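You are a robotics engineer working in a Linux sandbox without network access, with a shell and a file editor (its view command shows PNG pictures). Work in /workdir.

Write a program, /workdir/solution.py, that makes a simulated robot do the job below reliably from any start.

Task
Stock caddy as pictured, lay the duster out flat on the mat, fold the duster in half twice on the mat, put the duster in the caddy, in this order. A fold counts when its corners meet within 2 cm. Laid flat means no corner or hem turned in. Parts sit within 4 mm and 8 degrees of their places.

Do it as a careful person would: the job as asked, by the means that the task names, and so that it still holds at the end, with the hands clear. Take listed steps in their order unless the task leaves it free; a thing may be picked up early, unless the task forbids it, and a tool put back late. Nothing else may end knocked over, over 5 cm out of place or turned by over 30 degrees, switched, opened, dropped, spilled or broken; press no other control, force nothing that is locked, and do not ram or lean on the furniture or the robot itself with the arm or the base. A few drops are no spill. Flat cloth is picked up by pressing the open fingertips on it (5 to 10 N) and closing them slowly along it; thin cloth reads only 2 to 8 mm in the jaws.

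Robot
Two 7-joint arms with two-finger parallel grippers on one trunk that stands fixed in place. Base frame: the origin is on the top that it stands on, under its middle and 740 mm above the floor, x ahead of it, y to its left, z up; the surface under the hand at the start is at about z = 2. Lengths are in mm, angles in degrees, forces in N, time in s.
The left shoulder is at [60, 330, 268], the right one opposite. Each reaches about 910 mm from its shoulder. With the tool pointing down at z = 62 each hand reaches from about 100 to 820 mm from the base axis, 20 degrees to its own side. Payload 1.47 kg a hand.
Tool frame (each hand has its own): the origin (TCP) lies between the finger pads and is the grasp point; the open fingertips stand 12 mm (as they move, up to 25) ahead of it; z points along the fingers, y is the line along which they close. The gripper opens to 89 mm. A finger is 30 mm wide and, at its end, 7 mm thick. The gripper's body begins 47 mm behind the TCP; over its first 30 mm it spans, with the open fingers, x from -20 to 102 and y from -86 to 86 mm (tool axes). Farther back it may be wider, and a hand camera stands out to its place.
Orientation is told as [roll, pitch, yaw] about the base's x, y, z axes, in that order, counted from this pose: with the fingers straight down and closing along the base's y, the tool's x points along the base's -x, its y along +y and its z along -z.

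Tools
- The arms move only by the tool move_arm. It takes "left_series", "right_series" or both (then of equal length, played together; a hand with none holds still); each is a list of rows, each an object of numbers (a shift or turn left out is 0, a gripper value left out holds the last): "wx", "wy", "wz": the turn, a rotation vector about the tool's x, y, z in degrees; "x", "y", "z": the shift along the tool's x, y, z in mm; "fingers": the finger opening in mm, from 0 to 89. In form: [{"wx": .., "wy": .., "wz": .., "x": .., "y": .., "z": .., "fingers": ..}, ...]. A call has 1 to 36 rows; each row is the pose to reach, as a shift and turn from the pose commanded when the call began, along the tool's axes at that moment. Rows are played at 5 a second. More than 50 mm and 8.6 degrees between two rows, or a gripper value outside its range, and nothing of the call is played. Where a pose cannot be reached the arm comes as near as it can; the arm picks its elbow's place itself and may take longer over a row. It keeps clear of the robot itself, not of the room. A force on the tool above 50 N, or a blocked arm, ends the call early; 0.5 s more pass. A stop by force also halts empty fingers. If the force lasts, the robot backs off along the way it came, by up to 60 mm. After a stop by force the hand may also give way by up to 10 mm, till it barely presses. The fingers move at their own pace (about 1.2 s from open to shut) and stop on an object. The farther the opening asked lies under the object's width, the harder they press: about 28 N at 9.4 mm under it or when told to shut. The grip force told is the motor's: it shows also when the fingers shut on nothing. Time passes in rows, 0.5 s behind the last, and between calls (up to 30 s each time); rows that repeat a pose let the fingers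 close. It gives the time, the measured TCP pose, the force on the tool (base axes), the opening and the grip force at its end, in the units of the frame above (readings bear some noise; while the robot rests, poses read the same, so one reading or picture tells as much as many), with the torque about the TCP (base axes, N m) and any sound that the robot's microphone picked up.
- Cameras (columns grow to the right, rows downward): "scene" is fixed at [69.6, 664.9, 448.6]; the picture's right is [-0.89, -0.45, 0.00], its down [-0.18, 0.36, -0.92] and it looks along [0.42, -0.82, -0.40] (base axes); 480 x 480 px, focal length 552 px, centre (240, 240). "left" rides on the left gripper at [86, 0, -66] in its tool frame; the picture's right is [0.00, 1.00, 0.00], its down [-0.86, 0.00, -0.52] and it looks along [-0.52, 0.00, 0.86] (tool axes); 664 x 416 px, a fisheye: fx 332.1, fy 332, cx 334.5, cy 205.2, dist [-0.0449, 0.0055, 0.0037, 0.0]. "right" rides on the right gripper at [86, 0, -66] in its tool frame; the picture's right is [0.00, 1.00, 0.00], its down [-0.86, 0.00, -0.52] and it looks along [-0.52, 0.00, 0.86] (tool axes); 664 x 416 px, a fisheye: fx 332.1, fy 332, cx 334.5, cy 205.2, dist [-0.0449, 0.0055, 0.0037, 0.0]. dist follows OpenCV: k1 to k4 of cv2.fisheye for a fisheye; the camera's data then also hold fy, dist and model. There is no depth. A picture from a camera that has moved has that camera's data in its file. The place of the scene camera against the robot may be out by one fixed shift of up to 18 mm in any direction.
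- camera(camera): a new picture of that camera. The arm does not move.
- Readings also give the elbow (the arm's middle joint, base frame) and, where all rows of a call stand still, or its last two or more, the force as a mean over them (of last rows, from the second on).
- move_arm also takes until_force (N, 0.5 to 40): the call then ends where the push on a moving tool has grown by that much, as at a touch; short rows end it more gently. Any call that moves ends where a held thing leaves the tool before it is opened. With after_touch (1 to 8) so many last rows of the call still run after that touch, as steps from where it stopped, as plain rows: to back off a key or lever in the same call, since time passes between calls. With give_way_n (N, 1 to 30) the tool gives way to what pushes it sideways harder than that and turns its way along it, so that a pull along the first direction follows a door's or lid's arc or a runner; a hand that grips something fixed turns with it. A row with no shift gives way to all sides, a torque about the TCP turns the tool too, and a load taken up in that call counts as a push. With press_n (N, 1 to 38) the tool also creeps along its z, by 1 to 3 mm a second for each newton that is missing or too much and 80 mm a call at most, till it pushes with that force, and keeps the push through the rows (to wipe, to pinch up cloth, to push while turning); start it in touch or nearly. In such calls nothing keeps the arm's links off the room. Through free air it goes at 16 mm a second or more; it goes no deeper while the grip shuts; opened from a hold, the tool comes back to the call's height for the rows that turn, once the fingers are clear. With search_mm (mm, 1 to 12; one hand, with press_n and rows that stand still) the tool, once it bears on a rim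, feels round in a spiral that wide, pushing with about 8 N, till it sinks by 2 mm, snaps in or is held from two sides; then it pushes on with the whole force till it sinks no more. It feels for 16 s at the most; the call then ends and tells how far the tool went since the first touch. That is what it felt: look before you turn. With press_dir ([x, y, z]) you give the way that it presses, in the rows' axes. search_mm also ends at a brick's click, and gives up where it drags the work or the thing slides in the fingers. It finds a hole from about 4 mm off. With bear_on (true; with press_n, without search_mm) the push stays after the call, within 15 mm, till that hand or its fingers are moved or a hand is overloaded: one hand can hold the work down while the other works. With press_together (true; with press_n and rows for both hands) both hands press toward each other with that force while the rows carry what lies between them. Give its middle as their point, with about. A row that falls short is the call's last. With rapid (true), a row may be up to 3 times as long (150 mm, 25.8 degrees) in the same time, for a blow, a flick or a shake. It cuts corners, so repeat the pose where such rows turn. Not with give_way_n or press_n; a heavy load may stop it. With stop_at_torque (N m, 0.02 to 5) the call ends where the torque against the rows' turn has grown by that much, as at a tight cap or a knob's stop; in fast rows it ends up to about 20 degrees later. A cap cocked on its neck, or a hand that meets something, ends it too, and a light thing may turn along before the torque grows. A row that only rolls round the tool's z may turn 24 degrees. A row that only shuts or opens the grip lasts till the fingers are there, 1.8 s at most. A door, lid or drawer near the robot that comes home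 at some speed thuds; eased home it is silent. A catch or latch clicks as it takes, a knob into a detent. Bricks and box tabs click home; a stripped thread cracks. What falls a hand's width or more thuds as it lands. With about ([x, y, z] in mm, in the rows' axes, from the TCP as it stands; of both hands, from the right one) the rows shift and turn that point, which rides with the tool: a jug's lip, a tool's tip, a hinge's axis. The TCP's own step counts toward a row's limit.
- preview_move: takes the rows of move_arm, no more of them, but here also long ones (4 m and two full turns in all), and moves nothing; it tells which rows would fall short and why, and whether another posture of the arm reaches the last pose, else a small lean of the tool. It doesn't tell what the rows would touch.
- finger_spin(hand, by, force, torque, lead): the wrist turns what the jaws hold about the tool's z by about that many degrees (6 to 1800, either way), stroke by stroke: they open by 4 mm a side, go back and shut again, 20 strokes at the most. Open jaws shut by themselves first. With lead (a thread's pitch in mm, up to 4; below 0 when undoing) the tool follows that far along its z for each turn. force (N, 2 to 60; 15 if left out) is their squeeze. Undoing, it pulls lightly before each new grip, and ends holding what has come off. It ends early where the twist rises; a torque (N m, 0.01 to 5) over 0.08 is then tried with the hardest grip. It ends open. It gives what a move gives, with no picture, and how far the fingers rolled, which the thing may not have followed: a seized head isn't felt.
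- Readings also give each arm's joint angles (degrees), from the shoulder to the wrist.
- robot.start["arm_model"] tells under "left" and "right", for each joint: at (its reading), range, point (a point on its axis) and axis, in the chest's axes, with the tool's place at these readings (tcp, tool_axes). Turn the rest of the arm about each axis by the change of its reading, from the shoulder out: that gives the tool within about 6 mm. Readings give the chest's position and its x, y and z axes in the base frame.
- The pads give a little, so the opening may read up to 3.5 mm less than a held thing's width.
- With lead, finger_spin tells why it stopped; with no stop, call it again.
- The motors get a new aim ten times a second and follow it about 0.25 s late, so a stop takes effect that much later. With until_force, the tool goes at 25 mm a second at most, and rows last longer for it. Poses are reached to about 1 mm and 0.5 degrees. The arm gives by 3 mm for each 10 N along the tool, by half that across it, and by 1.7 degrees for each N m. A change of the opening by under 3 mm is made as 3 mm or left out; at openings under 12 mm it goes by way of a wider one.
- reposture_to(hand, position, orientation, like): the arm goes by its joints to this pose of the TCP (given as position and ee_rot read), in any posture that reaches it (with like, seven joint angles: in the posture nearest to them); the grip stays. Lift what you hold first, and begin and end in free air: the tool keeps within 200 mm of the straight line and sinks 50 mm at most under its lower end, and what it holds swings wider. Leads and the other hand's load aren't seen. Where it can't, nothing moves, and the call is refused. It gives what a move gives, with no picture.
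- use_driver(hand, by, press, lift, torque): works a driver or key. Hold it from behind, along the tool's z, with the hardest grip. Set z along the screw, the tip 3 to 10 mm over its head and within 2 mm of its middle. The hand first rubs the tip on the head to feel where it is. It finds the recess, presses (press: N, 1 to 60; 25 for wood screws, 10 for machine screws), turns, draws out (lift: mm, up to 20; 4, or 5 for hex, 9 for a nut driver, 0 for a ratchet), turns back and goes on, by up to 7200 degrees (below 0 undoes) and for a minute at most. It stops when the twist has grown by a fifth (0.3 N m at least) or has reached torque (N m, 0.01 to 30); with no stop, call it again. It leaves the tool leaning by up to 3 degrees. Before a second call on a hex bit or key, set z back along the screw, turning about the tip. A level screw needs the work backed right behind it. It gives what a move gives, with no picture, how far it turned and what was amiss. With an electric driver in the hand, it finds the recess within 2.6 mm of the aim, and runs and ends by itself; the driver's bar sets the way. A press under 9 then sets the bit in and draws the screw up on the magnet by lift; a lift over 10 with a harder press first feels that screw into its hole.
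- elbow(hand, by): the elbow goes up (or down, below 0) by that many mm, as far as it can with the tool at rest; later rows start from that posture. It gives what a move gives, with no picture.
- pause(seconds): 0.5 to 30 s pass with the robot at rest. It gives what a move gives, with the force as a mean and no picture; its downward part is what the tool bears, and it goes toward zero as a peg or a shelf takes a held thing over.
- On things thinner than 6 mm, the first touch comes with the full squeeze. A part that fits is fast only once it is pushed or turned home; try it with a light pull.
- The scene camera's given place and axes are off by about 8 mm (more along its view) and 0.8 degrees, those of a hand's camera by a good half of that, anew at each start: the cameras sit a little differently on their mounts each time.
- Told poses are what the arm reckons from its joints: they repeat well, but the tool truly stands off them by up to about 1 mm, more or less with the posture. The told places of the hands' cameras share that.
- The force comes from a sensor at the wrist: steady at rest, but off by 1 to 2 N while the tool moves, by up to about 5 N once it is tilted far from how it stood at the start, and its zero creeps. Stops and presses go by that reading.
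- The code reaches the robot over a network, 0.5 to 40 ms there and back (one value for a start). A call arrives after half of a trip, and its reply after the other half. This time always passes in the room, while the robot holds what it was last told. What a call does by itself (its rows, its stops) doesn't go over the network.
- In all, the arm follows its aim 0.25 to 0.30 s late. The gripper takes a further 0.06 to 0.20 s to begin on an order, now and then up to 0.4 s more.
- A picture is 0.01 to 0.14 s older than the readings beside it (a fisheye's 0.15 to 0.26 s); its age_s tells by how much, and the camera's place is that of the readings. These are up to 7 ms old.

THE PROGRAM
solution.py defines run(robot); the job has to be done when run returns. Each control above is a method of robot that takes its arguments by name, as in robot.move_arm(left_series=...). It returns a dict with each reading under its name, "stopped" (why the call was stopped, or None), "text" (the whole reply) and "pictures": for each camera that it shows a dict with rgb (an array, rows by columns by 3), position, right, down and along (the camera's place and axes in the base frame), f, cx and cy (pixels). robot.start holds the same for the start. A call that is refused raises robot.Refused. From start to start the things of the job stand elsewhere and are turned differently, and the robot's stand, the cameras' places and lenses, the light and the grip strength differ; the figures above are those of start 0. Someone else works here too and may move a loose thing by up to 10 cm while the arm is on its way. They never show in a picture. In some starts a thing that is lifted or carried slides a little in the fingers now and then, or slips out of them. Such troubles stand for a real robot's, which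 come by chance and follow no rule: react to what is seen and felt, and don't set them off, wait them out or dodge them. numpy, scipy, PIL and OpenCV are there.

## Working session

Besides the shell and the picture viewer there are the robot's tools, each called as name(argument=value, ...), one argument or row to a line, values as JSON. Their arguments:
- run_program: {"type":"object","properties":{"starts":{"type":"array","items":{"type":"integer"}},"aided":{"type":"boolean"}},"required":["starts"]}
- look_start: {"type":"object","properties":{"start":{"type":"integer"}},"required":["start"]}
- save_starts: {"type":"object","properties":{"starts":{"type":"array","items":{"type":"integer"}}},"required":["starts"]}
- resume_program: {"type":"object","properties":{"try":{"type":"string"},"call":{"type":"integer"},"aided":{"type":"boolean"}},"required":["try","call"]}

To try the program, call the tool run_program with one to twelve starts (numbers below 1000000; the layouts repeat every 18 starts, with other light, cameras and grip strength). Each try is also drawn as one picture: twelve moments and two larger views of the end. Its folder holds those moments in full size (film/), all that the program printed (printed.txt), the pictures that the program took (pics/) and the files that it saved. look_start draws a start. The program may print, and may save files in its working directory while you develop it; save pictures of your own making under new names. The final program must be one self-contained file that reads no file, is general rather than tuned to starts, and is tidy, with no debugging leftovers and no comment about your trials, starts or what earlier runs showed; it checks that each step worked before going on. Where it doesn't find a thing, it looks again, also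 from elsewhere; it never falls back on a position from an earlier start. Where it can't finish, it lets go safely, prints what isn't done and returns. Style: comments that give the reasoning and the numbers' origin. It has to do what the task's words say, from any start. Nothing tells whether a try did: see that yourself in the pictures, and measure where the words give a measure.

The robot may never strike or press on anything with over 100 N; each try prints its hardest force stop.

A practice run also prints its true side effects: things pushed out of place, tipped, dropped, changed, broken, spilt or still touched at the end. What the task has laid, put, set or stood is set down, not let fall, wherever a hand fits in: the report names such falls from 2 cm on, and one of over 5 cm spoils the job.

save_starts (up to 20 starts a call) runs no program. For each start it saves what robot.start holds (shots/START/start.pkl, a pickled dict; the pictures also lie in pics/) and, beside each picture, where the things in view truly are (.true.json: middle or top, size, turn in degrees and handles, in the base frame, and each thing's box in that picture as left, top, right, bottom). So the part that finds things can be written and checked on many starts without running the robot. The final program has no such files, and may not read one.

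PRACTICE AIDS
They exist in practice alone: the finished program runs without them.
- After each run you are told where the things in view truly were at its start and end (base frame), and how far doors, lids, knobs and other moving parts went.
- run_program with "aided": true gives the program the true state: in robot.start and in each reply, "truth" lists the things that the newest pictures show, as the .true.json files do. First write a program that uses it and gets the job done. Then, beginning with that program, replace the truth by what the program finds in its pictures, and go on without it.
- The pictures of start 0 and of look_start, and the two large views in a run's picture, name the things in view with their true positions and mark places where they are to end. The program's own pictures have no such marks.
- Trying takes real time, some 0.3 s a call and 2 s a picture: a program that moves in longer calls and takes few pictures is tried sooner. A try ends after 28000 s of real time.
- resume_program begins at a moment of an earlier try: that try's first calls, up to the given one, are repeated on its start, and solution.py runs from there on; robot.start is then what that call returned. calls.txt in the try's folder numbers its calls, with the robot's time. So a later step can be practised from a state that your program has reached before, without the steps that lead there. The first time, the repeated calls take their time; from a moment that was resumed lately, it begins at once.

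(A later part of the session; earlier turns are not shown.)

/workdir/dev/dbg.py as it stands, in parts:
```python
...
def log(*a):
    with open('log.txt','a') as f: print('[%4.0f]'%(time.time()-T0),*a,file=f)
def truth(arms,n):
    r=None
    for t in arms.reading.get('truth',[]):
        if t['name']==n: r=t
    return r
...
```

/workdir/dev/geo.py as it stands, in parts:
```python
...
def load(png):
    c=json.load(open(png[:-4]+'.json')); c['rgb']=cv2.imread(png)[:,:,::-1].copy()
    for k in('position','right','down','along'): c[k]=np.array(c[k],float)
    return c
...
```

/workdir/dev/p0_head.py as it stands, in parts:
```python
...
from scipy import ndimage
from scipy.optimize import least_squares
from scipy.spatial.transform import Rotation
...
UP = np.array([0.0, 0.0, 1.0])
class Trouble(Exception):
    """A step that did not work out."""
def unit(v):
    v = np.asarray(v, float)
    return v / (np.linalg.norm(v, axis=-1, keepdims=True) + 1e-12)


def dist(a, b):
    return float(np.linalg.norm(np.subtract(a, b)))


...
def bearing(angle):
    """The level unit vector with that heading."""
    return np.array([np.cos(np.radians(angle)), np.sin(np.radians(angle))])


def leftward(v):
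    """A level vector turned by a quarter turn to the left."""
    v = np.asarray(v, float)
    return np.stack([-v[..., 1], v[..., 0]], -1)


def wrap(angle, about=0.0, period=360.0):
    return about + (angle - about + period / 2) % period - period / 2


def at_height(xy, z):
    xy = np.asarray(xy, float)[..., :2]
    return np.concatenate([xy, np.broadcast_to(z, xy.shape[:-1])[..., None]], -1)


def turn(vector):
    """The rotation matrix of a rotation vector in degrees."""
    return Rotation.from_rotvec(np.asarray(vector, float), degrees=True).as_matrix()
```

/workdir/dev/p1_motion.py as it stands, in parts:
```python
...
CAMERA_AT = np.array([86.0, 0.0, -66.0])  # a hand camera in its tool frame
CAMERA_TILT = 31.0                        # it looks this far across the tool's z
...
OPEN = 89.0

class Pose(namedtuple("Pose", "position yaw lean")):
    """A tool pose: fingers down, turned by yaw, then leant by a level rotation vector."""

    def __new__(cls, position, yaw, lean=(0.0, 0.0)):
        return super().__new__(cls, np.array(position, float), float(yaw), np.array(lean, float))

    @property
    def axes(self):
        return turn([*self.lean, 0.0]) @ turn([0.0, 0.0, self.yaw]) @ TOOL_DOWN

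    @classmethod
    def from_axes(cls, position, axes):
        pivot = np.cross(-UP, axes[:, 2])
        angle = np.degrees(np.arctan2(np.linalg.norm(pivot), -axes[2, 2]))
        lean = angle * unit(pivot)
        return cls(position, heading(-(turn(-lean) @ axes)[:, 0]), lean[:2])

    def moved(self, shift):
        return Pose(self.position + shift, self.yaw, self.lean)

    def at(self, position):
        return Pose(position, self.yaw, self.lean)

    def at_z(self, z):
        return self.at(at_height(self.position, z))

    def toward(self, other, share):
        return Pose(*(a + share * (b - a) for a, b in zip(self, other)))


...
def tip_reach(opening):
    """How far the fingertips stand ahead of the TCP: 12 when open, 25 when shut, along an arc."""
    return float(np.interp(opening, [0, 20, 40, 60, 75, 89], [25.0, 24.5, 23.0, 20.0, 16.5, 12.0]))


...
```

View /workdir/v/a.png

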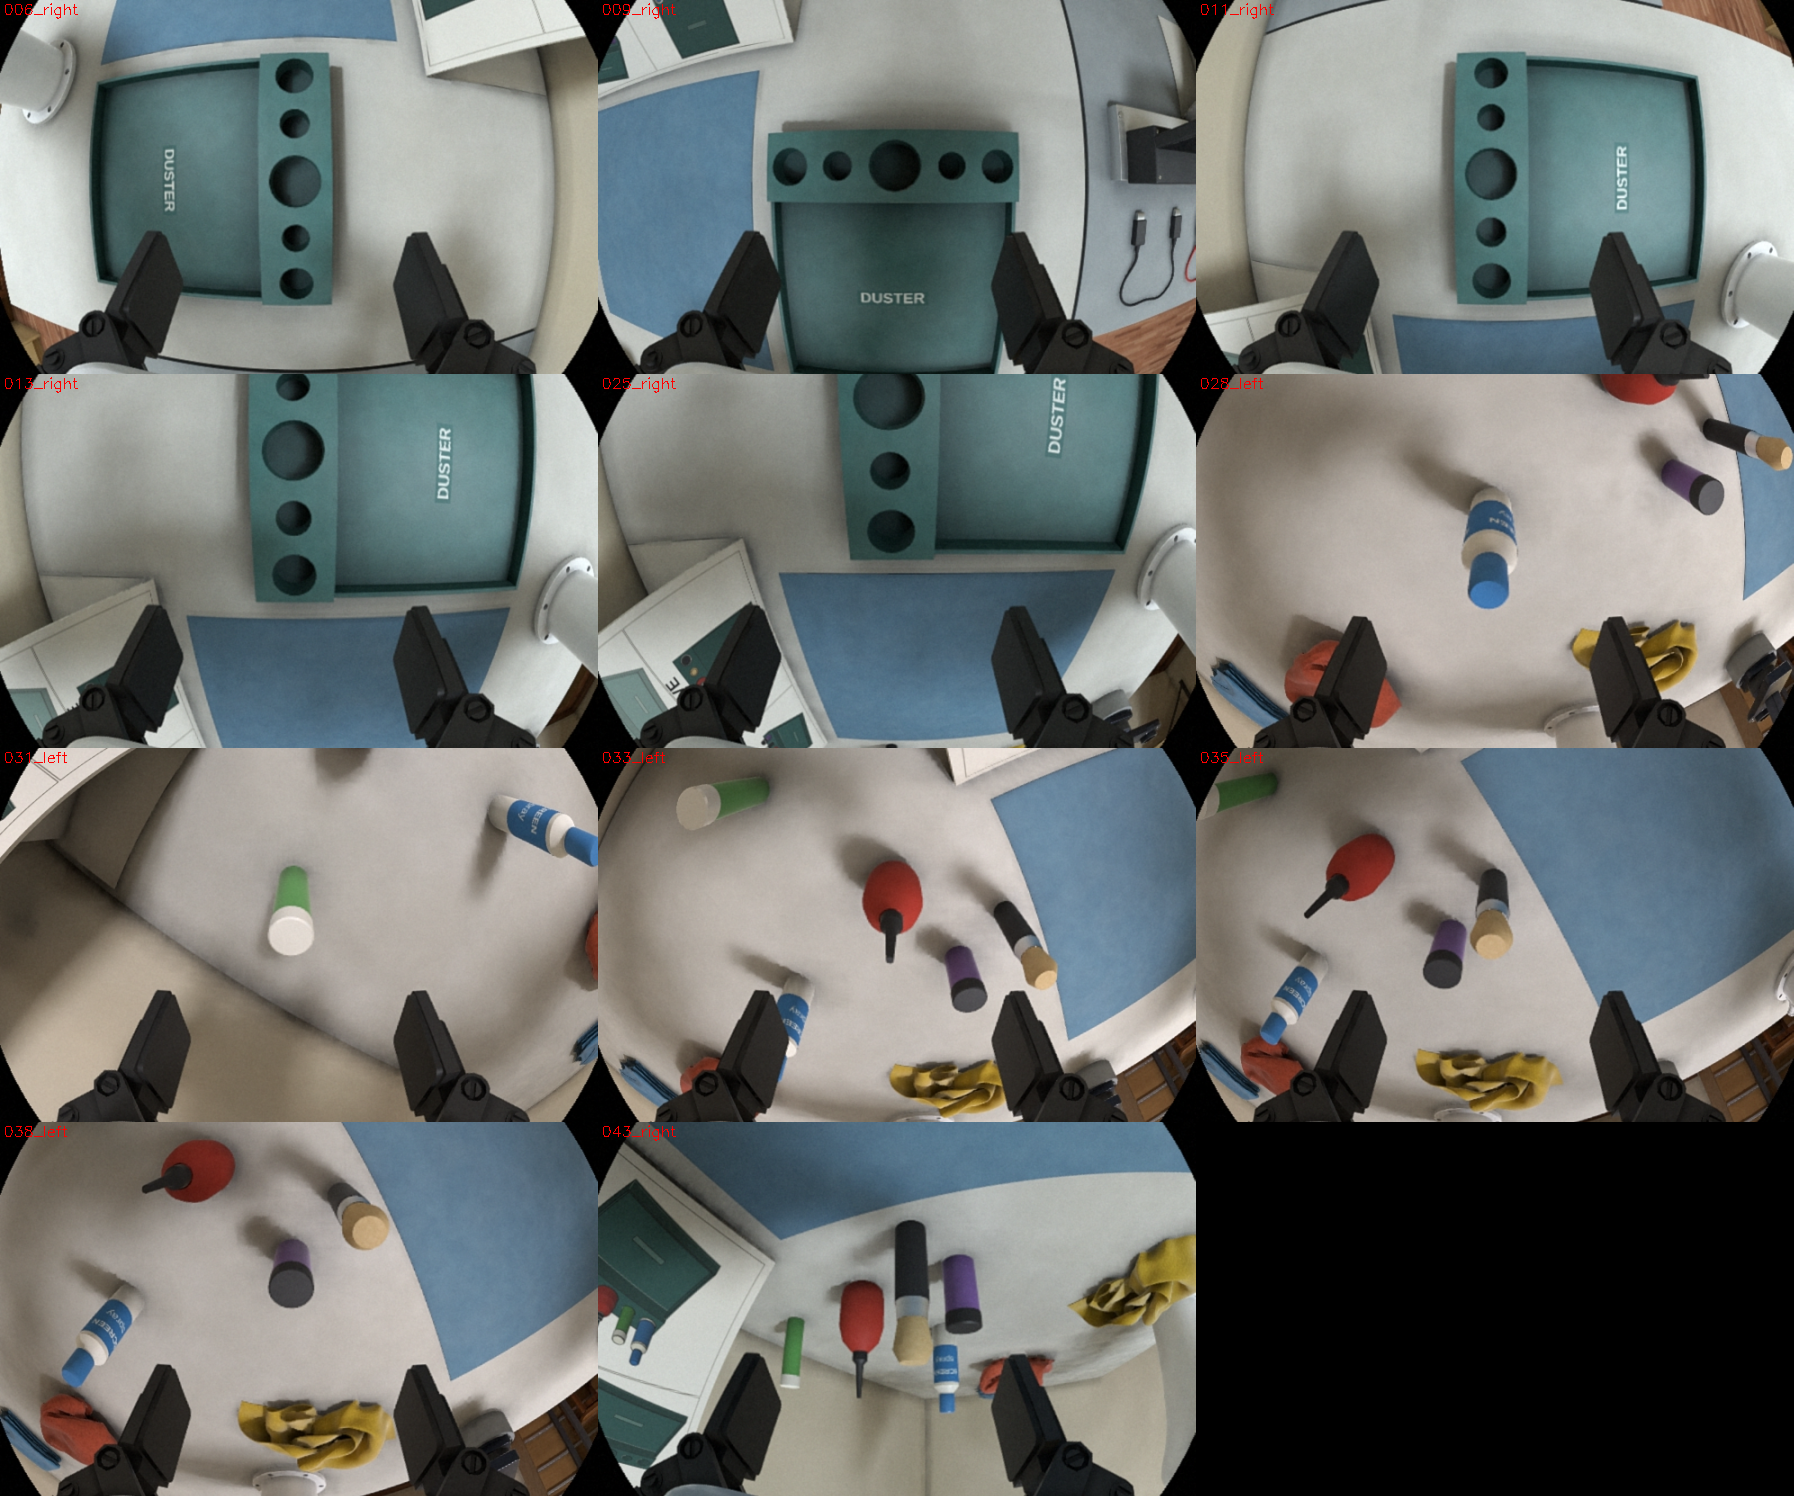

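```bash
cd /workdir; cat > dev/p2_view.py <<'EOF'
# ---------------------------------------------------------------------------------------------
# Pictures
# ---------------------------------------------------------------------------------------------

class View:
    """A picture from a hand's fisheye camera.

    `mount` is how that camera sits off its told place: a shift and a turn in its own axes.
    The array is shared by all views of the hand, so a calibration corrects earlier views too.
    """

    def __init__(self, picture, mount, opening=OPEN):
        self.data = picture
        self.mount = mount
        self.told_axes = Rotation.from_matrix(
            np.column_stack([picture[k] for k in ("right", "down", "along")])).as_matrix()
        self.rgb = self.balanced(picture["rgb"])
        self.hue, self.sat, self.val = cv2.split(
            cv2.cvtColor(cv2.GaussianBlur(self.rgb, (0, 0), 0.8), cv2.COLOR_RGB2HSV))
        self.usable = self.usable_pixels(opening)

    @staticmethod
    def balanced(rgb):
        """Take out cast and exposure: the table, the largest pale area, becomes a grey of 0.7."""
        rgb = rgb.astype(np.float32)
        sample = cv2.blur(rgb, (5, 5))[::4, ::4].reshape(-1, 3)
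        sample = sample[sample.max(1) > 0.55 * np.percentile(sample.max(1), 95)]
        spread = np.ptp(sample, axis=1) / sample.max(1)
        pale = sample[spread <= max(0.22, np.percentile(spread, 5))]
        spread = np.ptp(pale, axis=1) / pale.max(1)
        return rgb * (0.7 / np.median(pale[spread <= np.percentile(spread, 60)], axis=0)).astype(np.float32)

    def usable_pixels(self, opening):
        """All but the dark rim of the lens and the hand's own fingers."""
        rows, columns = self.val.shape
        v, u = np.mgrid[:rows, :columns]
        usable = (np.hypot(u - self.data["cx"], v - self.data["cy"]) < 1.02 * self.data["f"]).astype(np.uint8)
        to_camera = turn([0.0, CAMERA_TILT, 0.0]).T @ turn([0.0, 0.0, 90.0])
        for side in (-1, 1):
            # The finger, and behind it its linkage, as boxes 3 mm larger than life.
            tip = tip_reach(opening)
            for out, front, back in ((13, tip + 3, tip - 45), (45, tip - 32, -60)):
                box = np.array([[x, side * (opening / 2 + y), z] for x in (-18, 0, 18)
                                for y in (-4, out) for z in (front, back)])
                outline = self.pixels((box - CAMERA_AT) @ to_camera - self.mount[:3])
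                cv2.fillConvexPoly(usable, cv2.convexHull(outline.astype(np.int32)), 0)
        usable[-12:] = 0
        return usable > 0

    @property
    def axes(self):
        return self.told_axes @ turn(self.mount[3:])

    @property
    def position(self):
        return self.data["position"] + self.told_axes @ self.mount[:3]

    def bend(self, angle):
        """OpenCV's fisheye model: the picture's radius, in focal lengths, for a ray's angle."""
        return angle * np.polyval([*self.data["dist"][::-1], 1.0], angle ** 2)

    def pixels(self, local):
        side = np.hypot(local[..., 0], local[..., 1]) + 1e-9
        scale = self.bend(np.minimum(np.arctan2(side, local[..., 2]), 1.5)) / side
        return (local[..., :2] * scale[..., None] * [self.data["f"], self.data["fy"]]
                + [self.data["cx"], self.data["cy"]])

    def project(self, points):
        return self.pixels((np.asarray(points, float) - self.position) @ self.axes)

    def rays(self, pixels):
        flat = (np.asarray(pixels, float) - [self.data["cx"], self.data["cy"]]) / [self.data["f"], self.data["fy"]]
        angles = np.linspace(0, 1.5, 600)
        angle = np.interp(np.linalg.norm(flat, axis=-1), self.bend(angles), angles)[..., None]
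        return np.concatenate([unit(flat) * np.sin(angle), np.cos(angle)], -1) @ self.axes.T

    def on_level(self, pixels, z):
        """Where the pixels' rays meet the level plane at height z."""
        rays, eye = self.rays(pixels), self.position
        return eye[:2] + rays[..., :2] * ((eye[2] - z) / np.maximum(-rays[..., 2], 1e-3))[..., None]

    def sample(self, image, points):
        """The image's values at points in space; 0 outside it."""
        pixels = self.project(points).astype(np.float32)
        grid = pixels.reshape(-1, pixels.shape[-2], 2)
        values = cv2.remap(np.asarray(image, np.float32), grid, None, cv2.INTER_LINEAR)
        return values.reshape(pixels.shape[:-1] + np.shape(image)[2:])

    def sees(self, points):
        return self.sample(self.usable, points) > 0.99

    def colour(self, hue, sat=(0.0, 1.0), val=(0.0, 9.0)):
        """The mask of the pixels within these ranges; a range of hues may run past 360."""
        return (((self.hue - hue[0]) % 360 <= hue[1] - hue[0]) & (self.sat >= sat[0]) & (self.sat <= sat[1])
                & (self.val >= val[0]) & (self.val <= val[1]) & self.usable)

    def edges(self, image, points, outward, reach):
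        """Where `image` rises most steeply within `reach` of each point, going outward.

        Gives those places, and the rise over two pixels there (0 where it can't be seen).
        """
        pixel = dist(self.position, points.mean(0)) / self.data["f"]
        steps = np.arange(-reach - 2 * pixel, reach + 2.1 * pixel, pixel / 2)
        lines = points[:, None] + steps[:, None] * outward[:, None]
        slope = 4 * ndimage.gaussian_filter1d(self.sample(image, lines), 2.0, axis=1, order=1, mode="nearest")
        best = 3 + slope[:, 3:-3].argmax(1)
        before, peak, after = (slope[np.arange(len(best)), best + k] for k in (-1, 0, 1))
        fine = np.clip(0.5 * (before - after) / np.minimum(before - 2 * peak + after, -1e-9), -1, 1)
        found = points + (steps[best] + fine * pixel / 2)[:, None] * outward
        return found, np.where(self.sees(lines).all(1) & (peak >= before) & (peak >= after), peak, 0.0)


class Grid:
    """A map of a level rectangle: rows run along x, columns along y."""

    def __init__(self, low, high, cell):
        self.low, self.cell = np.array(low, float), cell
        self.points = np.stack(np.meshgrid(*(np.arange(a, b, cell) for a, b in zip(low, high)), indexing="ij"), -1)

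    def draw(self, view, image, z):
        return view.sample(image, at_height(self.points, z))

    def place(self, cells):
        return self.low + self.cell * np.asarray(cells, float)

    def cells(self, points):
        return (np.asarray(points, float)[..., :2] - self.low) / self.cell

    def read(self, image, points):
        cells = np.moveaxis(self.cells(points), -1, 0)
        return ndimage.map_coordinates(np.asarray(image, np.float32), cells, order=1)

    def outline(self, mask):
        """The outline of the mask's largest patch, as points."""
        contours = cv2.findContours(mask.astype(np.uint8), cv2.RETR_EXTERNAL, cv2.CHAIN_APPROX_NONE)[0]
        return self.place(max(contours, key=cv2.contourArea)[:, 0, ::-1])


def patches(mask, least):
    """The mask's connected patches of at least so many cells, largest first."""
    labels, count = ndimage.label(mask)
    sizes = np.bincount(labels.ravel(), minlength=count + 1)[1:]
    return [labels == k + 1 for k in np.argsort(-sizes) if sizes[k] >= least]


class Frame(namedtuple("Frame", "x y angle")):
    """Where a thing lies on the table: its own x points away from the robot, its y to the left."""

    def world(self, local):
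        local = np.asarray(local, float)
        along = bearing(self.angle)
        return np.array([self.x, self.y]) + local[..., :1] * along + local[..., 1:2] * leftward(along)

    def local(self, points):
        offset = np.asarray(points, float)[..., :2] - [self.x, self.y]
        along = bearing(self.angle)
        return np.stack([offset @ along, offset @ leftward(along)], -1)


EOF
cat > dev/p3_fix.py <<'EOF'
# ---------------------------------------------------------------------------------------------
# The mat, the caddy and the cameras' mounts
# ---------------------------------------------------------------------------------------------

TABLE = Grid((-100, -900), (900, 700), 3.0)
MAT_SIZE = np.array([346.0, 356.0])
MAT_Z = 2.0
# The caddy, about the middle of its row of holes. Its dimensions were measured in pictures.
CADDY_TOP = 30.0
CADDY_FLOOR = 4.0
HOLE_Y = np.array([90.0, 46.0, -3.0, -50.5, -91.0])
HOLE_RADIUS = np.array([16.75, 12.75, 21.75, 11.75, 14.75])
TRAY_MIDDLE = np.array([-126.0, 0.0])


def mat_mask(view):
    return view.colour((190, 230), sat=(0.22, 0.75), val=(0.2, 1.1))


def caddy_mask(view):
    return view.colour((150, 195), sat=(0.18, 1.0), val=(0.03, 0.7))


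def find_mat(view):
    """The mat as the large blue patch of the right size, or None."""
    for patch in patches(TABLE.draw(view, mat_mask(view), MAT_Z) > 0.5, 0.6 * MAT_SIZE.prod() / TABLE.cell ** 2):
        patch = ndimage.binary_opening(patch, iterations=4)
        centre, size, angle = cv2.minAreaRect(TABLE.outline(patch).astype(np.float32))
        if np.abs(np.array(size) - MAT_SIZE.mean()).max() < 30:
            return Frame(*centre, wrap(angle, period=90))
    return None


def mat_rim(view, mat, reach):
    """Pixels on the mat's rim."""
    spread = np.linspace(-0.45, 0.45, 30)[:, None]
    sides = [np.array(s, float) for s in ((1, 0), (0, 1), (-1, 0), (0, -1))]
    local = np.vstack([(side / 2 + spread * leftward(side)) * MAT_SIZE for side in sides])
    outward = at_height(Frame(0, 0, mat.angle).world(np.repeat(sides, len(spread), 0)), 0.0)
    found, rise = view.edges(view.rgb[..., 0], at_height(mat.world(local), MAT_Z), outward, reach)
    blue = mat_mask(view)
    clean = (view.sample(blue, found - 6 * outward) > 0.9) & (view.sample(view.sat, found + 6 * outward) < 0.2)
    return view.project(found[(rise > 0.04) & clean])


def off_mat_rim(view, pixels, mat):
    return (np.abs(mat.local(view.on_level(pixels, MAT_Z))) - MAT_SIZE / 2).max(1)


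def hole_places(caddy):
    return caddy.world(np.column_stack([np.zeros(5), HOLE_Y]))


def find_caddy(view, filled=()):
    """The caddy by its pattern of dark holes in a green top, or None. Filled holes are left out."""
    green = ndimage.binary_closing(TABLE.draw(view, caddy_mask(view), CADDY_TOP) > 0.5, iterations=2)
    bright = np.log(np.maximum(view.rgb[..., 1], 0.02))
    ring = np.array([bearing(a) for a in range(0, 360, 30)])
    best_score, best = 0.0, None
    for patch in patches(green, 15000 / TABLE.cell ** 2)[:3]:
        outline = TABLE.outline(patch)
        grid = Grid(outline.min(0) - 20, outline.max(0) + 20, 2.0)
        if max(grid.points.shape) > 300:
            continue
        level = grid.draw(view, bright, CADDY_TOP)
        known = grid.draw(view, caddy_mask(view) | (view.usable & (view.val < 0.15)), CADDY_TOP) > 0.5
        darker = []  # per hole: how much darker it is just inside such a rim than just outside
        for radius in HOLE_RADIUS:
            inner, outer = (grid.points + ring[:, None, None] * (radius + k) for k in (-3, 3))
            step = np.clip(grid.read(level, outer) - grid.read(level, inner), -0.5, 0.5)
            darker.append((step * grid.read(known, outer) * grid.read(known, inner)).mean(0))
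        side = cv2.minAreaRect(outline.astype(np.float32))[2]
        for angle in (side + quarter + fine for quarter in range(0, 360, 90) for fine in range(-6, 7, 2)):
            score = np.mean([grid.read(darker[k], grid.points + HOLE_Y[k] * leftward(bearing(angle)))
                             for k in range(5) if k not in filled], axis=0)
            cell = np.unravel_index(score.argmax(), score.shape)
            if score[cell] > best_score:
                best_score, best = score[cell], Frame(*grid.place(cell), wrap(angle))
    return best if best_score > 0.25 else None


def hole_rims(view, caddy, reach, filled=()):
    """Pixels on the rims of the empty holes, and the hole that each belongs to."""
    ring = np.array([[*bearing(a), 0.0] for a in range(0, 360, 10)])
    pixels, holes = [], []
    for k, middle in enumerate(at_height(hole_places(caddy), CADDY_TOP)):
        if k not in filled:
            found, rise = view.edges(view.rgb[..., 1], middle + HOLE_RADIUS[k] * ring, ring, reach)
            clean = (rise > 0.02) & (view.sample(caddy_mask(view), found + 2.5 * ring) > 0.9)
            pixels.append(view.project(found)[clean])
            holes += [k] * clean.sum()
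    return np.vstack(pixels), np.array(holes, int)


def off_hole_rims(view, rims, caddy):
    pixels, holes = rims
    return np.linalg.norm(view.on_level(pixels, CADDY_TOP) - hole_places(caddy)[holes], axis=1) - HOLE_RADIUS[holes]


def calibrate(mount, mat, mat_views, caddy=None, caddy_views=()):
    """Fit a camera's mount, with the mat and the caddy, to views from different yaws.

    A shift of the camera turns with the hand while the things stay, which tells the two apart.
    """
    spread = np.array([4.0, 4.0, 4.0, 0.45, 0.45, 0.45])  # the mount's stated uncertainty
    caddy = caddy or Frame(0, 0, 0)
    for reach in (14.0, 5.0, 2.5):
        rims = [mat_rim(view, mat, reach + 2) for view in mat_views]
        holes = [hole_rims(view, caddy, reach) for view in caddy_views]

        def errors(p):
            mount[:] = p[:6]
            # The mat is seen from farther off than the holes, so its points weigh less.
            return np.concatenate([p[:6] / spread * 0.3]
                                  + [0.4 * off_mat_rim(v, r, Frame(*p[6:9])) for v, r in zip(mat_views, rims)]
                                  + [off_hole_rims(v, r, Frame(*p[9:])) for v, r in zip(caddy_views, holes)])

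        fit = least_squares(errors, [*mount, *mat, *caddy], loss="soft_l1", f_scale=0.3)
        mount[:] = fit.x[:6]
        mat, caddy = Frame(*fit.x[6:9]), Frame(*fit.x[9:])
    return mat, caddy, float(np.median(np.abs(fit.fun)))


EOF
cat > dev/lib.py <<'EOF'
import glob,json,sys,os
_d=os.path.dirname(os.path.abspath(__file__))
for _f in sorted(glob.glob(_d+'/p[0-9]_*.py')): exec(compile(open(_f).read(),_f,'exec'))
def loadpic(png):
    c=json.load(open(png[:-4]+'.json')); c['rgb']=cv2.imread(png)[:,:,::-1].copy()
    for k in('position','right','down','along'): c[k]=np.array(c[k],float)
    return c
def u8(im): return (np.clip(im,0,1)*255).astype(np.uint8)
def save(name,ims,nc=2):
    H=max(i.shape[0] for i in ims); W=max(i.shape[1] for i in ims)
    M=np.zeros((H*-(-len(ims)//nc),W*nc,3),np.uint8)
    for k,i in enumerate(ims): M[k//nc*H:k//nc*H+i.shape[0],k%nc*W:k%nc*W+i.shape[1]]=i
    cv2.imwrite(name,M[:,:,::-1])
np.set_printoptions(precision=2,suppress=True,linewidth=200)
EOF
cat > dev/t1.py <<'EOF'
from lib import *
import time
m=np.zeros(6)
V=[View(loadpic(f'runs/007_start0/pics/{n}_right.png'),m) for n in('000','006','009','011','013','025')]
ims=[]
for v in V[:2]:
    im=u8(v.rgb); im[~v.usable]//=2; im[~v.usable,0]+=80; ims.append(im)
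save('v/a.png',ims)
t=time.time()
for v in V: print(find_mat(v),find_caddy(v),time.time()-t)
mat,caddy,e=calibrate(m,find_mat(V[0]) or Frame(347,-150,0),V[:1],find_caddy(V[1]),V[1:4]); print(m,mat,caddy,e,time.time()-t)
for v in V[1:]:
    px,h=hole_rims(v,caddy,2.5); P=caddy.local(v.on_level(px,30)); o=''
    for k in range(5):
        Q=P[h==k]
        if len(Q)>20:
            f=least_squares(lambda p:np.linalg.norm(Q-p[:2],axis=1)-p[2],[0,HOLE_Y[k],HOLE_RADIUS[k]],loss='soft_l1',f_scale=.2); o+=str(f.x)+str(len(Q))+' '
    print(o)
for s in (0,1,2,3,4,8,9,12):
    v=View(loadpic(f'runs/006_start{s}/pics/003_right.png'),np.zeros(6)); print(s,np.array(find_mat(v)),np.array(find_caddy(v)))
EOF
python3 dev/t1.py
```

```text
None Frame(x=np.float64(408.0), y=np.float64(-478.0), angle=0.0) 0.2893030643463135
None Frame(x=np.float64(409.0), y=np.float64(-470.0), angle=0.0) 0.562291145324707
Frame(x=356.0253601074219, y=-156.67990112304688, angle=0.6662000417709351) Frame(x=np.float64(420.0), y=np.float64(-470.0), angle=0.0) 0.8280386924743652
None Frame(x=np.float64(419.0), y=np.float64(-482.0), angle=0.0) 1.1066384315490723
None Frame(x=np.float64(419.0), y=np.float64(-479.0), angle=-0.26429545879364014) 1.3690006732940674
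Frame(x=351.49993896484375, y=-160.5, angle=0.0) Frame(x=np.float64(419.0), y=np.float64(-480.0), angle=-0.1523897647857666) 1.5888690948486328
[10.29  2.46  3.9  -0.75 -1.28  3.8 ] Frame(x=np.float64(349.2294667554562), y=np.float64(-142.495458142968), angle=np.float64(-3.916976033481817)) Frame(x=np.float64(413.7887243471339), y=np.float64(-475.44878761148857), angle=np.float64(-3.6191753522849606)) 0.20643073315564564 2.1992886066436768
[-0.36 89.78 16.62]36 [-0.1  46.21 12.66]36 [ 0.21 -2.59 21.72]36 [  0.46 -50.57  11.71]36 [  0.69 -91.64  14.76]36 
[ 0.25 89.9  16.74]36 [ 0.07 46.   12.6 ]36 [-0.09 -2.6  21.44]36 [ -0.49 -50.26  11.54]36 [ -0.71 -90.63  14.52]36 
[-0.01 89.91 16.74]36 [ 0.   45.95 12.7 ]36 [ 0.07 -2.92 21.62]36 [ -0.04 -50.67  11.66]36 [ -0.02 -91.28  14.63]36 


0 [ 339.5 -150.     0. ] [ 408. -470.    0.]
1 [ 339.5 -247.5    0. ] [ 409. -570.    0.]
2 [ 284.  -202.5    0. ] [ 352.  -526.    -0.8]
3 [ 294.5 -204.     0. ] [ 363. -526.    0.]
4 [ 345.5 -241.5    0. ] [ 410. -567.    0.]
8 [ 296.  -247.5    0. ] [ 363. -575.    0.]
9 [ 240.5 -204.     0. ] [ 312. -518.    0.]
12 [ 348.5 -241.5    0. ] [ 419. -576.    0.]
```

View /workdir/v/a.png

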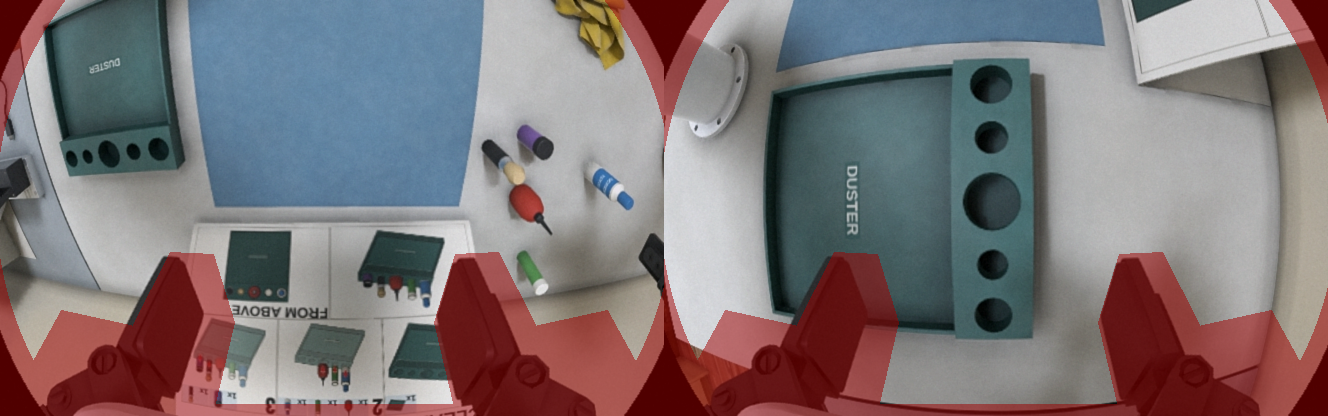

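```bash
cd /workdir; python3 - <<'EOF'
s=open('dev/p3_fix.py').read()
a=s.index('def calibrate')
s=s[:a]+'''def softened(errors, scale):
    """Errors for a least squares fit in which those beyond `scale` count only linearly."""
    return errors * np.sqrt(2 / (1 + np.sqrt(1 + (errors / scale) ** 2)))


def calibrate(mount, mat, mat_views, caddy=None, caddy_views=()):
    """Fit a camera's mount, with the mat and the caddy, to views from different yaws and tilts.

    A shift of the camera turns with the hand while the things stay, which tells the two apart.
    Without a caddy the mat is taken as known.
    """
    spread = np.array([4.0, 4.0, 4.0, 0.45, 0.45, 0.45])  # the mount's stated uncertainty
    things = [mat, caddy] if caddy else []
    for reach in (14.0, 5.0, 2.5):
        rims = [mat_rim(view, things[0] if things else mat, reach + 2) for view in mat_views]
        holes = [hole_rims(view, things[1], reach) for view in caddy_views]

        def errors(p):
            mount[:] = p[:6]
            # The mat is seen from farther off than the holes, so its points weigh less.
            seen = [0.5 * off_mat_rim(v, r, Frame(*p[6:9]) if things else mat) for v, r in zip(mat_views, rims)]
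            seen += [off_hole_rims(v, r, Frame(*p[9:])) for v, r in zip(caddy_views, holes)]
            return np.concatenate([p[:6] / spread, softened(np.concatenate(seen), 0.3)])

        fit = least_squares(errors, np.concatenate([mount, *things]))
        mount[:] = fit.x[:6]
        things = [Frame(*p) for p in fit.x[6:].reshape(-1, 3)]
    if len(fit.fun) < 60 or np.median(np.abs(fit.fun)) > 0.6:
        mount[:] = 0
        raise Trouble("the camera's views don't agree")
    return things


'''
open('dev/p3_fix.py','w').write(s)
EOF
cat > dev/t1.py <<'EOF'
from lib import *
m=np.zeros(6)
V=[View(loadpic(f'runs/007_start0/pics/{n}_right.png'),m) for n in('000','006','009','011','013','025')]
mat,caddy=calibrate(m,Frame(347,-150,0),[V[0],V[5]],find_caddy(V[1]),[V[0]]+V[3:]); print(m,np.array(mat),np.array(caddy))
for v in V[1:]:
    px,h=hole_rims(v,caddy,2.5); P=caddy.local(v.on_level(px,30)); o=''
    for k in range(5):
        Q=P[h==k]
        if len(Q)>20:
            f=least_squares(lambda p:np.linalg.norm(Q-p[:2],axis=1)-p[2],[0,HOLE_Y[k],HOLE_RADIUS[k]],loss='soft_l1',f_scale=.2); o+=str(f.x)+str(len(Q))+' '
    print(o)
ml=np.zeros(6)
L=[View(loadpic(f'runs/007_start0/pics/{n}_left.png'),ml) for n in('000','033','035','038','028','031')]
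calibrate(ml,Frame(347,-150,0),L[:4]); print(ml)
side=View(loadpic('runs/007_start0/pics/043_right.png'),m)
IT={'spray':(449,274),'swab':(626,182),'blower':(498,130),'brush':(426,58),'putty':(402,115)}
ims=[]
for vs in ([L[5],side,side,side,side],[L[1],L[1],L[2],L[1],L[4]]):
  for v,(n,p) in zip(vs,IT.items()):
    d=leftward(unit(np.array(p)-v.position[:2]))
    Z,S=np.meshgrid(np.arange(125,-10,-.25),np.arange(-30,30,.25),indexing='ij')
    im=u8(v.sample(v.rgb,at_height(p+S[...,None]*d,Z)))
    for z in range(0,125,10): im[int((125-z)*4),:12]=255; cv2.putText(im,str(z),(14,int((125-z)*4)+4),0,.35,(0,0,0),1)
    im[:,120]=255
    ims.append(im)
save('v/a.png',ims,5)
EOF
python3 dev/t1.py
```

```text
[ 7.54  1.52  3.81 -0.75 -0.57  0.21] [ 348.02 -152.14   -0.21] [ 413.91 -475.63   -0.03]
[-0.46 90.4  16.6 ]36 [-0.21 46.82 12.66]36 [ 0.13 -1.97 21.69]36 [  0.39 -49.95  11.7 ]36 [  0.64 -90.98  14.75]36 
[ 0.46 90.31 16.6 ]36 [ 0.3  46.71 12.57]36 [ 0.17 -1.77 21.43]36 [ -0.18 -49.53  11.58]36 [ -0.35 -90.14  14.61]36 
[-0.17 89.68 16.73]36 [-0.13 45.66 12.7 ]36 [-0.04 -3.15 21.59]36 [ -0.13 -50.92  11.65]36 [ -0.11 -91.55  14.62]36 
[ 0.7  91.34 16.78]36 [ 0.67 47.3  12.73]36 [ 0.63 -1.37 21.55]36 [  0.57 -48.79  11.63]23 
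[-0.04 89.84 16.66]36 [-0.1  46.07 12.69]36 [-0.18 -2.38 21.54]25 
[ 4.9   0.56 -2.27  0.37  0.28 -0.03]
```

View /workdir/v/a.png

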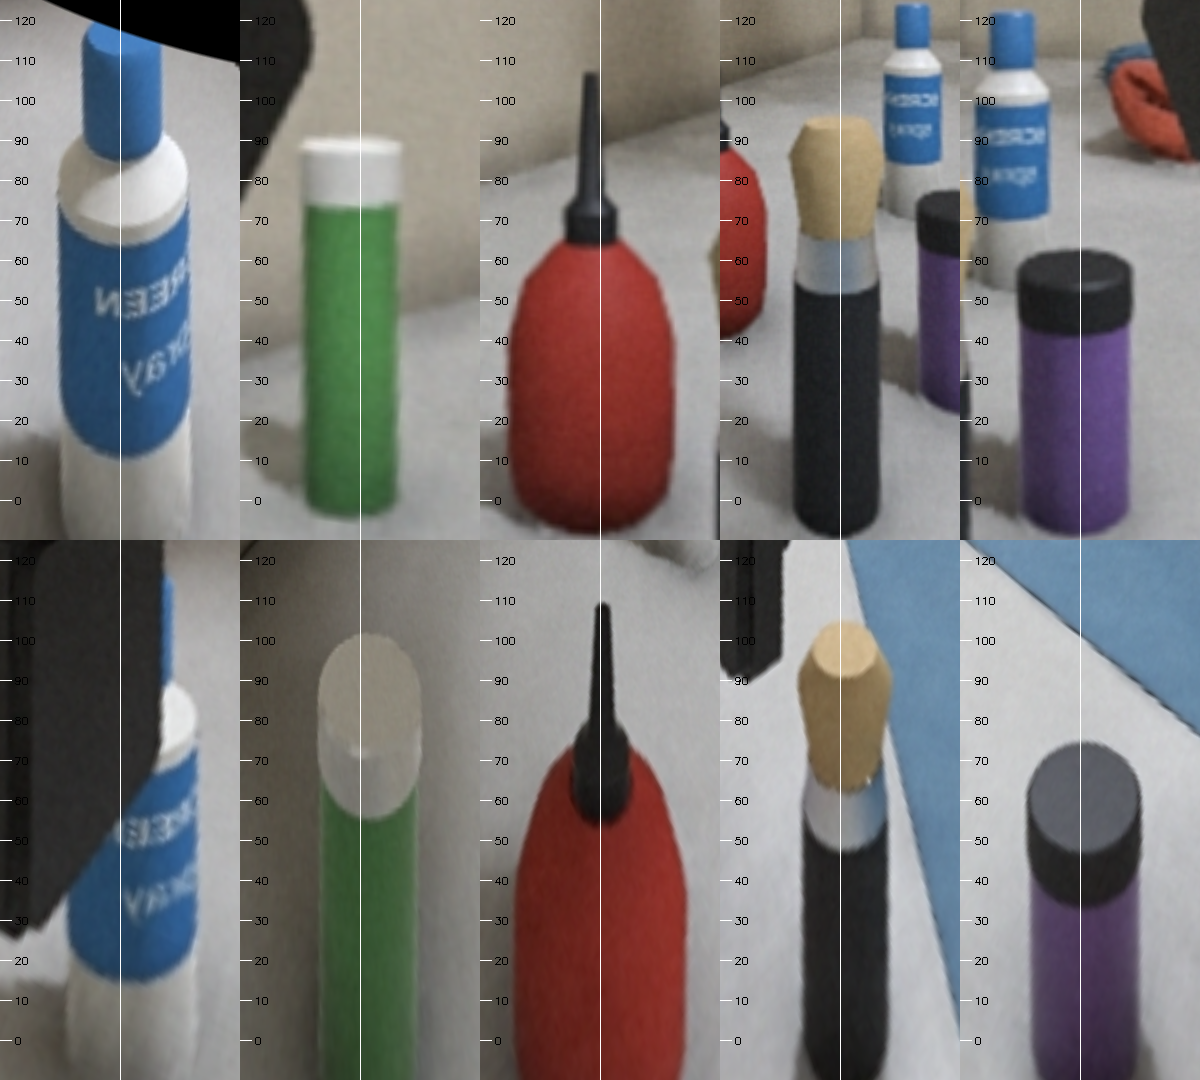

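```bash
cd /workdir; cat > dev/t2.py <<'EOF'
from lib import *
import pickle
S={k:[] for k in('sprayL','sprayC','swab','blower','tuft','handle','putty','lid','mat','caddy','duster','shirt')}
for s in range(18):
    d=pickle.load(open(f'shots/{s}/start.pkl','rb'))
    for c in('left','right'):
        v=View(d['pictures'][c],np.zeros(6)); T={t['name']:t for t in json.load(open(f'shots/{s}/pics/000_{c}.true.json'))['things']}
        def add(k,n,z,r):
            if n not in T: return
            p=np.array(T[n].get('centre',T[n].get('top'))[:2]); P=at_height(p+r*unit(v.position[:2]-p),z)[None]
            if v.sees(P)[0]:
                u=np.round(v.project(P)[0]).astype(int); S[k].append([a[u[1],u[0]] for a in(v.hue,v.sat,v.val)])
        add('sprayL','screen spray',34,16);add('sprayC','screen spray',108,8);add('swab','swab tube',35,12);add('blower','air blower',40,20);add('tuft','keyboard brush',90,6);add('handle','keyboard brush',25,11);add('putty','putty pot',22,14);add('lid','putty pot',60,0);add('mat','mat',2,100);add('caddy','caddy',4,50);add('duster','duster',20,0);add('shirt','red t-shirt',40,0)
for k,a in S.items():
    if a: a=np.array(a); print(k,len(a),*[np.percentile(a[:,i],[0,10,50,90,100]) for i in range(3)])
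EOF
python3 dev/t2.py
```

```text
sprayL 33 [ 53.56 202.16 211.48 213.52 214.42] [0.03 0.06 0.58 0.68 0.69] [0.42 0.46 0.55 0.67 0.69]
sprayC 30 [206.67 210.35 211.2  212.08 212.82] [0.11 0.56 0.64 0.67 0.69] [0.4  0.46 0.64 0.77 0.84]
swab 29 [107.15 110.69 115.57 136.88 211.95] [0.29 0.33 0.39 0.41 0.66] [0.3  0.37 0.48 0.55 0.6 ]
blower 35 [  3.23   3.9    4.91   5.56 357.52] [0.1  0.68 0.7  0.71 0.74] [0.38 0.44 0.56 0.62 0.66]
tuft 29 [35.56 36.55 38.16 39.03 39.38] [0.19 0.3  0.33 0.39 0.41] [0.46 0.53 0.71 0.78 0.81]
handle 32 [ 32.7   46.19 228.11 284.19 334.54] [0.01 0.02 0.05 0.1  0.16] [0.1  0.13 0.16 0.27 0.71]
putty 34 [ 37.98 262.45 265.38 267.51 275.81] [0.12 0.24 0.4  0.42 0.44] [0.34 0.39 0.44 0.54 0.7 ]
lid 34 [  0.55 203.38 234.75 274.03 311.27] [0.   0.02 0.04 0.09 0.11] [0.16 0.18 0.21 0.25 0.55]
mat 31 [206.33 206.89 207.72 208.29 208.62] [0.35 0.37 0.38 0.39 0.41] [0.41 0.62 0.66 0.69 0.71]
caddy 17 [176.08 179.63 182.36 185.03 186.09] [0.23 0.25 0.29 0.32 0.34] [0.35 0.35 0.41 0.45 0.48]
duster 10 [42.57 42.61 44.89 47.29 47.8 ] [0.59 0.59 0.66 0.69 0.71] [0.3  0.38 0.56 0.78 0.82]
shirt 3 [ 9.23  9.25  9.32 10.01 10.19] [0.56 0.57 0.6  0.62 0.63] [0.57 0.57 0.58 0.61 0.61]
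```

```bash
cd /workdir; cat > dev/p4_items.py <<'EOF'
# ---------------------------------------------------------------------------------------------
# Finding the five items
# ---------------------------------------------------------------------------------------------

# Ranges of hue, saturation and value after white balance. The lower bounds of saturation lie
# about halfway between a colour and what it is seen against, so that patches keep their size.
COLOURS = {
    "blue": ((198, 226), (0.49, 1.0), (0.2, 9.0)),
    "green": ((85, 150), (0.2, 1.0), (0.15, 9.0)),
    "red": ((345, 375), (0.42, 1.0), (0.15, 9.0)),
    "tan": ((27, 47), (0.24, 0.52), (0.35, 9.0)),
    "purple": ((242, 295), (0.22, 1.0), (0.15, 9.0)),
    "black": ((0, 360), (0.0, 0.3), (0.0, 0.33)),
}

# Each item is a solid of revolution: its parts from the foot up as (colour, outline), an outline
# being (height, radius) pairs measured in side views. The first coloured part is looked for first.
# The fingertips go down to `grip`: above the caddy's top when the item is home, and under 70 mm
# below the item's top, where the gripper's body begins.
Item = namedtuple("Item", "name hole width height grip parts")
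ITEMS = (  # in the leaflet's order; being tallest first, none stands in the way of the gripper's body
    Item("screen spray", 0, 32.0, 116.0, 52.0, (
        (None, ((0, 16), (27, 16))), ("blue", ((27, 16), (74, 16))),
        (None, ((74, 16), (79, 16), (90, 9))), ("blue", ((90, 10), (116, 10))))),
    Item("swab tube", 1, 25.0, 90.0, 48.0, (
        ("green", ((0, 12), (76, 12))), (None, ((76, 12.5), (90, 12.5))))),
    Item("air blower", 2, 42.0, 108.0, 33.0, (
        ("red", ((0, 15), (5, 19), (13, 21), (38, 21), (52, 17), (65, 8))),
        ("black", ((65, 6.5), (73, 6.5))), ("black", ((73, 3.6), (108, 2))))),
    Item("keyboard brush", 3, 22.0, 96.0, 33.0, (
        ("black", ((0, 11), (56, 11))), (None, ((56, 10.5), (68, 9.5))),
        ("tan", ((68, 9), (86, 12), (96, 8))))),
    Item("putty pot", 4, 28.0, 60.0, 32.0, (
        ("purple", ((0, 14), (47, 14))), ("black", ((47, 14.5), (60, 14.5))))),
)

Sighting = namedtuple("Sighting", "foot axis score")


class ItemFit:
    """Compares an item's model, drawn as a view would show it, with the view's colours."""

    ZOOM = 3  # the model is drawn finer than the picture, to be placed within a pixel

    def __init__(self, view, item):
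        self.view, self.item = view, item
        self.colours = sorted({colour for colour, _ in item.parts if colour})
        self.masks = [cv2.GaussianBlur(view.colour(*COLOURS[c]).astype(np.float32), (0, 0), 0.7)
                      for c in self.colours]

    def outlines(self, foot, axis):
        """The parts' colours and outlines in the picture, the farthest part first."""
        across = unit(np.cross(axis, UP if abs(axis[2]) < 0.7 else [1.0, 0.0, 0.0]))
        ring = np.array([bearing(a) for a in range(0, 360, 15)]) @ [across, np.cross(axis, across)]
        eye = (self.view.position - foot) @ axis
        parts = sorted(self.item.parts, key=lambda part: -abs(np.mean(part[1], 0)[0] - eye))
        return [(colour, self.view.project(np.vstack([foot + z * axis + r * ring for z, r in outline])))
                for colour, outline in parts]

    def window(self, foot, axis, margin):
        """Cut out the picture round a pose of the model; false if little of it is in view."""
        pixels = np.vstack([outline for _, outline in self.outlines(foot, axis)])
        margin = margin * self.view.data["f"] / dist(self.view.position, foot)
        self.low = np.maximum(pixels.min(0) - margin, 0).astype(int)
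        high = np.minimum(pixels.max(0) + margin, self.view.val.shape[::-1]).astype(int)
        if (high - self.low).min() < 4:
            return False
        cut = np.s_[self.low[1]:high[1], self.low[0]:high[0]]
        self.known, *self.seen = (cv2.resize(image[cut].astype(np.float32), None, fx=self.ZOOM, fy=self.ZOOM)
                                  for image in (self.view.usable, *self.masks))
        return self.view.sees(foot + np.linspace(0, self.item.height, 8)[:, None] * axis).mean() > 0.6

    def score(self, foot, axis):
        """The overlap of model and picture, as intersection over union, averaged over the colours."""
        drawn = np.zeros(self.known.shape, np.uint8)
        for colour, outline in self.outlines(foot, axis):
            corners = cv2.convexHull((((outline - self.low + 0.5) * self.ZOOM - 0.5) * 16).astype(np.int32))
            cv2.fillConvexPoly(drawn, corners, self.colours.index(colour) + 1 if colour else 0, shift=4)
        overlaps = []
        for k, seen in enumerate(self.seen):
            model = drawn == k + 1
            both = seen[model].sum()
            overlaps.append(both / (self.known[model].sum() + seen.sum() - both + 1.0))
        return float(np.mean(overlaps))

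    def refine(self, pose_of, start, steps):
        """The best pose near `start`; pose_of turns the parameters into foot and axis."""
        best, steps = np.array(start, float), np.array(steps, float)
        for margin, scale in ((14.0, 1.0), (5.0, 0.25)):
            if not self.window(*pose_of(best), margin):
                return Sighting(*pose_of(best), 0.0)
            simplex = best + np.vstack([np.zeros(len(best)), np.diag(steps * scale)])
            fit = minimize(lambda p: -self.score(*pose_of(p)), best, method="Nelder-Mead",
                           options={"initial_simplex": simplex, "xatol": 0.4 * scale, "fatol": 1.0, "maxfev": 70})
            best = fit.x
        return Sighting(*pose_of(best), -fit.fun)

    def key_patches(self):
        """The patches of the item's telling colour: their pixels, and the height of such a part."""
        colour = next(colour for colour, _ in self.item.parts if colour not in (None, "black"))
        heights = [z for c, outline in self.item.parts if c == colour for z, _ in outline]
        mask = cv2.dilate((self.masks[self.colours.index(colour)] > 0.5).astype(np.uint8), np.ones((3, 3)))
        for patch in patches(mask, 40)[:8]:
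            yield np.argwhere(patch)[:, ::-1], np.mean(heights)


def find_standing(view, item, allowed, floor=lambda xy: 0.0):
    """Where the item stands in this view, among the places that `allowed` accepts; or None."""
    fit = ItemFit(view, item)
    guesses = []
    for pixels, height in fit.key_patches():
        for z in (height - 25, height, height + 25):
            foot = at_height(view.on_level(pixels.mean(0), z), 0.0)
            if allowed(foot) and fit.window(foot, UP, 14.0):
                guesses.append((fit.score(foot, UP), foot))
    guesses.sort(key=lambda guess: -guess[0])
    found = [fit.refine(lambda p, z=floor(foot): (at_height(p, z), UP), foot[:2], (6, 6))
             for score, foot in guesses[:3] if score > 0.1]
    return max(found, key=lambda s: s.score, default=None)


EOF
sed -i 's/^from scipy.optimize import least_squares/from scipy.optimize import least_squares, minimize/' dev/p0_head.py
cat > dev/t3.py <<'EOF'
from lib import *
import time
for s in (0,1,2,3,4,8,9,12):
    v=View(loadpic(f'runs/006_start{s}/pics/002_left.png'),np.zeros(6)); T={t['name']:t for t in json.load(open(f'runs/006_start{s}/truth.json'))}
    o='';t=time.time()
    for it in ITEMS:
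        r=find_standing(v,it,lambda p:True)
        o+=f' | {r.foot[:2]-T[it.name]["centre"][:2]} {r.score:.2f}' if r else ' | None'
    print(s,o,'%.1f'%(time.time()-t))
ml=np.array([ 4.9,0.56,-2.27,0.37,0.28,-0.03]);T={t['name']:t for t in json.load(open(f'runs/006_start0/truth.json'))}
for n in ('028','031','033','035','038'):
    v=View(loadpic(f'runs/007_start0/pics/{n}_left.png'),ml);o=''
    for it in ITEMS:
        r=find_standing(v,it,lambda p:True)
        o+=f' | {r.foot[:2]-T[it.name]["centre"][:2]} {r.score:.2f}' if r else ' | None'
    print(n,o)
EOF
python3 dev/t3.py
```

```text
0  | [ 3.45 -4.66] 0.52 | [  -7.6  -258.83] 0.16 | [ 4.83 -2.85] 0.70 | [ 5.25 -2.57] 0.70 | [ 191.93 -220.1 ] 0.25 0.4
1  | [-4.77 -6.97] 0.50 | [ 192.8  -266.65] 0.11 | [-2.22 -9.41] 0.63 | [-2.95 -7.52] 0.75 | None 0.3
2  | [ 13.66 -30.62] 0.18 | [11.22 -4.46] 0.20 | [5.21 0.92] 0.72 | [ 6.92 -1.47] 0.71 | None 0.3
3  | [7.91 2.51] 0.33 | [3.8  0.94] 0.70 | [6.37 2.45] 0.67 | [3.42 1.33] 0.73 | None 0.3
4  | None | [-3.87 -2.25] 0.63 | [-2.65 -5.72] 0.55 | [ 0.84 -4.11] 0.80 | None 0.3
8  | [-2.22 -1.76] 0.49 | [-0.35 -0.96] 0.62 | [-1.92 -1.7 ] 0.59 | [-1.51 -1.51] 0.63 | [-3.03 -0.7 ] 0.69 0.4
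9  | None | [-3.86 -5.03] 0.62 | [-3.49 -3.22] 0.70 | [-2.78 -8.27] 0.72 | [-0.92 -3.67] 0.57 0.3
12  | [ 2.47 -2.96] 0.52 | [ 3.29 -3.57] 0.47 | [ 3.64 -2.96] 0.63 | [ 3.98 -3.8 ] 0.79 | [ 4.19 -2.04] 0.73 0.4
028  | [-1.64 -1.54] 0.73 | None | [-0.63 -3.85] 0.83 | [-2.   -4.67] 0.87 | [-1.57 -2.53] 0.53
031  | [-3.61  2.47] 0.78 | [-0.72 -0.58] 0.86 | [-103.01  410.88] 0.00 | [408.57 -35.09] 0.22 | None
033  | [ 34.97 -61.01] 0.16 | [-1.73 -0.09] 0.91 | [-2.2  -0.82] 0.76 | [-2.92 -1.42] 0.87 | [-2.92 -1.45] 0.71
035  | [-1.67  3.37] 0.69 | [0.61 0.2 ] 0.93 | [-0.18 -0.04] 0.81 | [-1.19 -0.88] 0.86 | [-0.98 -0.5 ] 0.79
038  | [-0.62  2.61] 0.70 | None | [ 0.39 -0.38] 0.89 | [-1.04 -1.26] 0.80 | [-0.53 -0.66] 0.64
```

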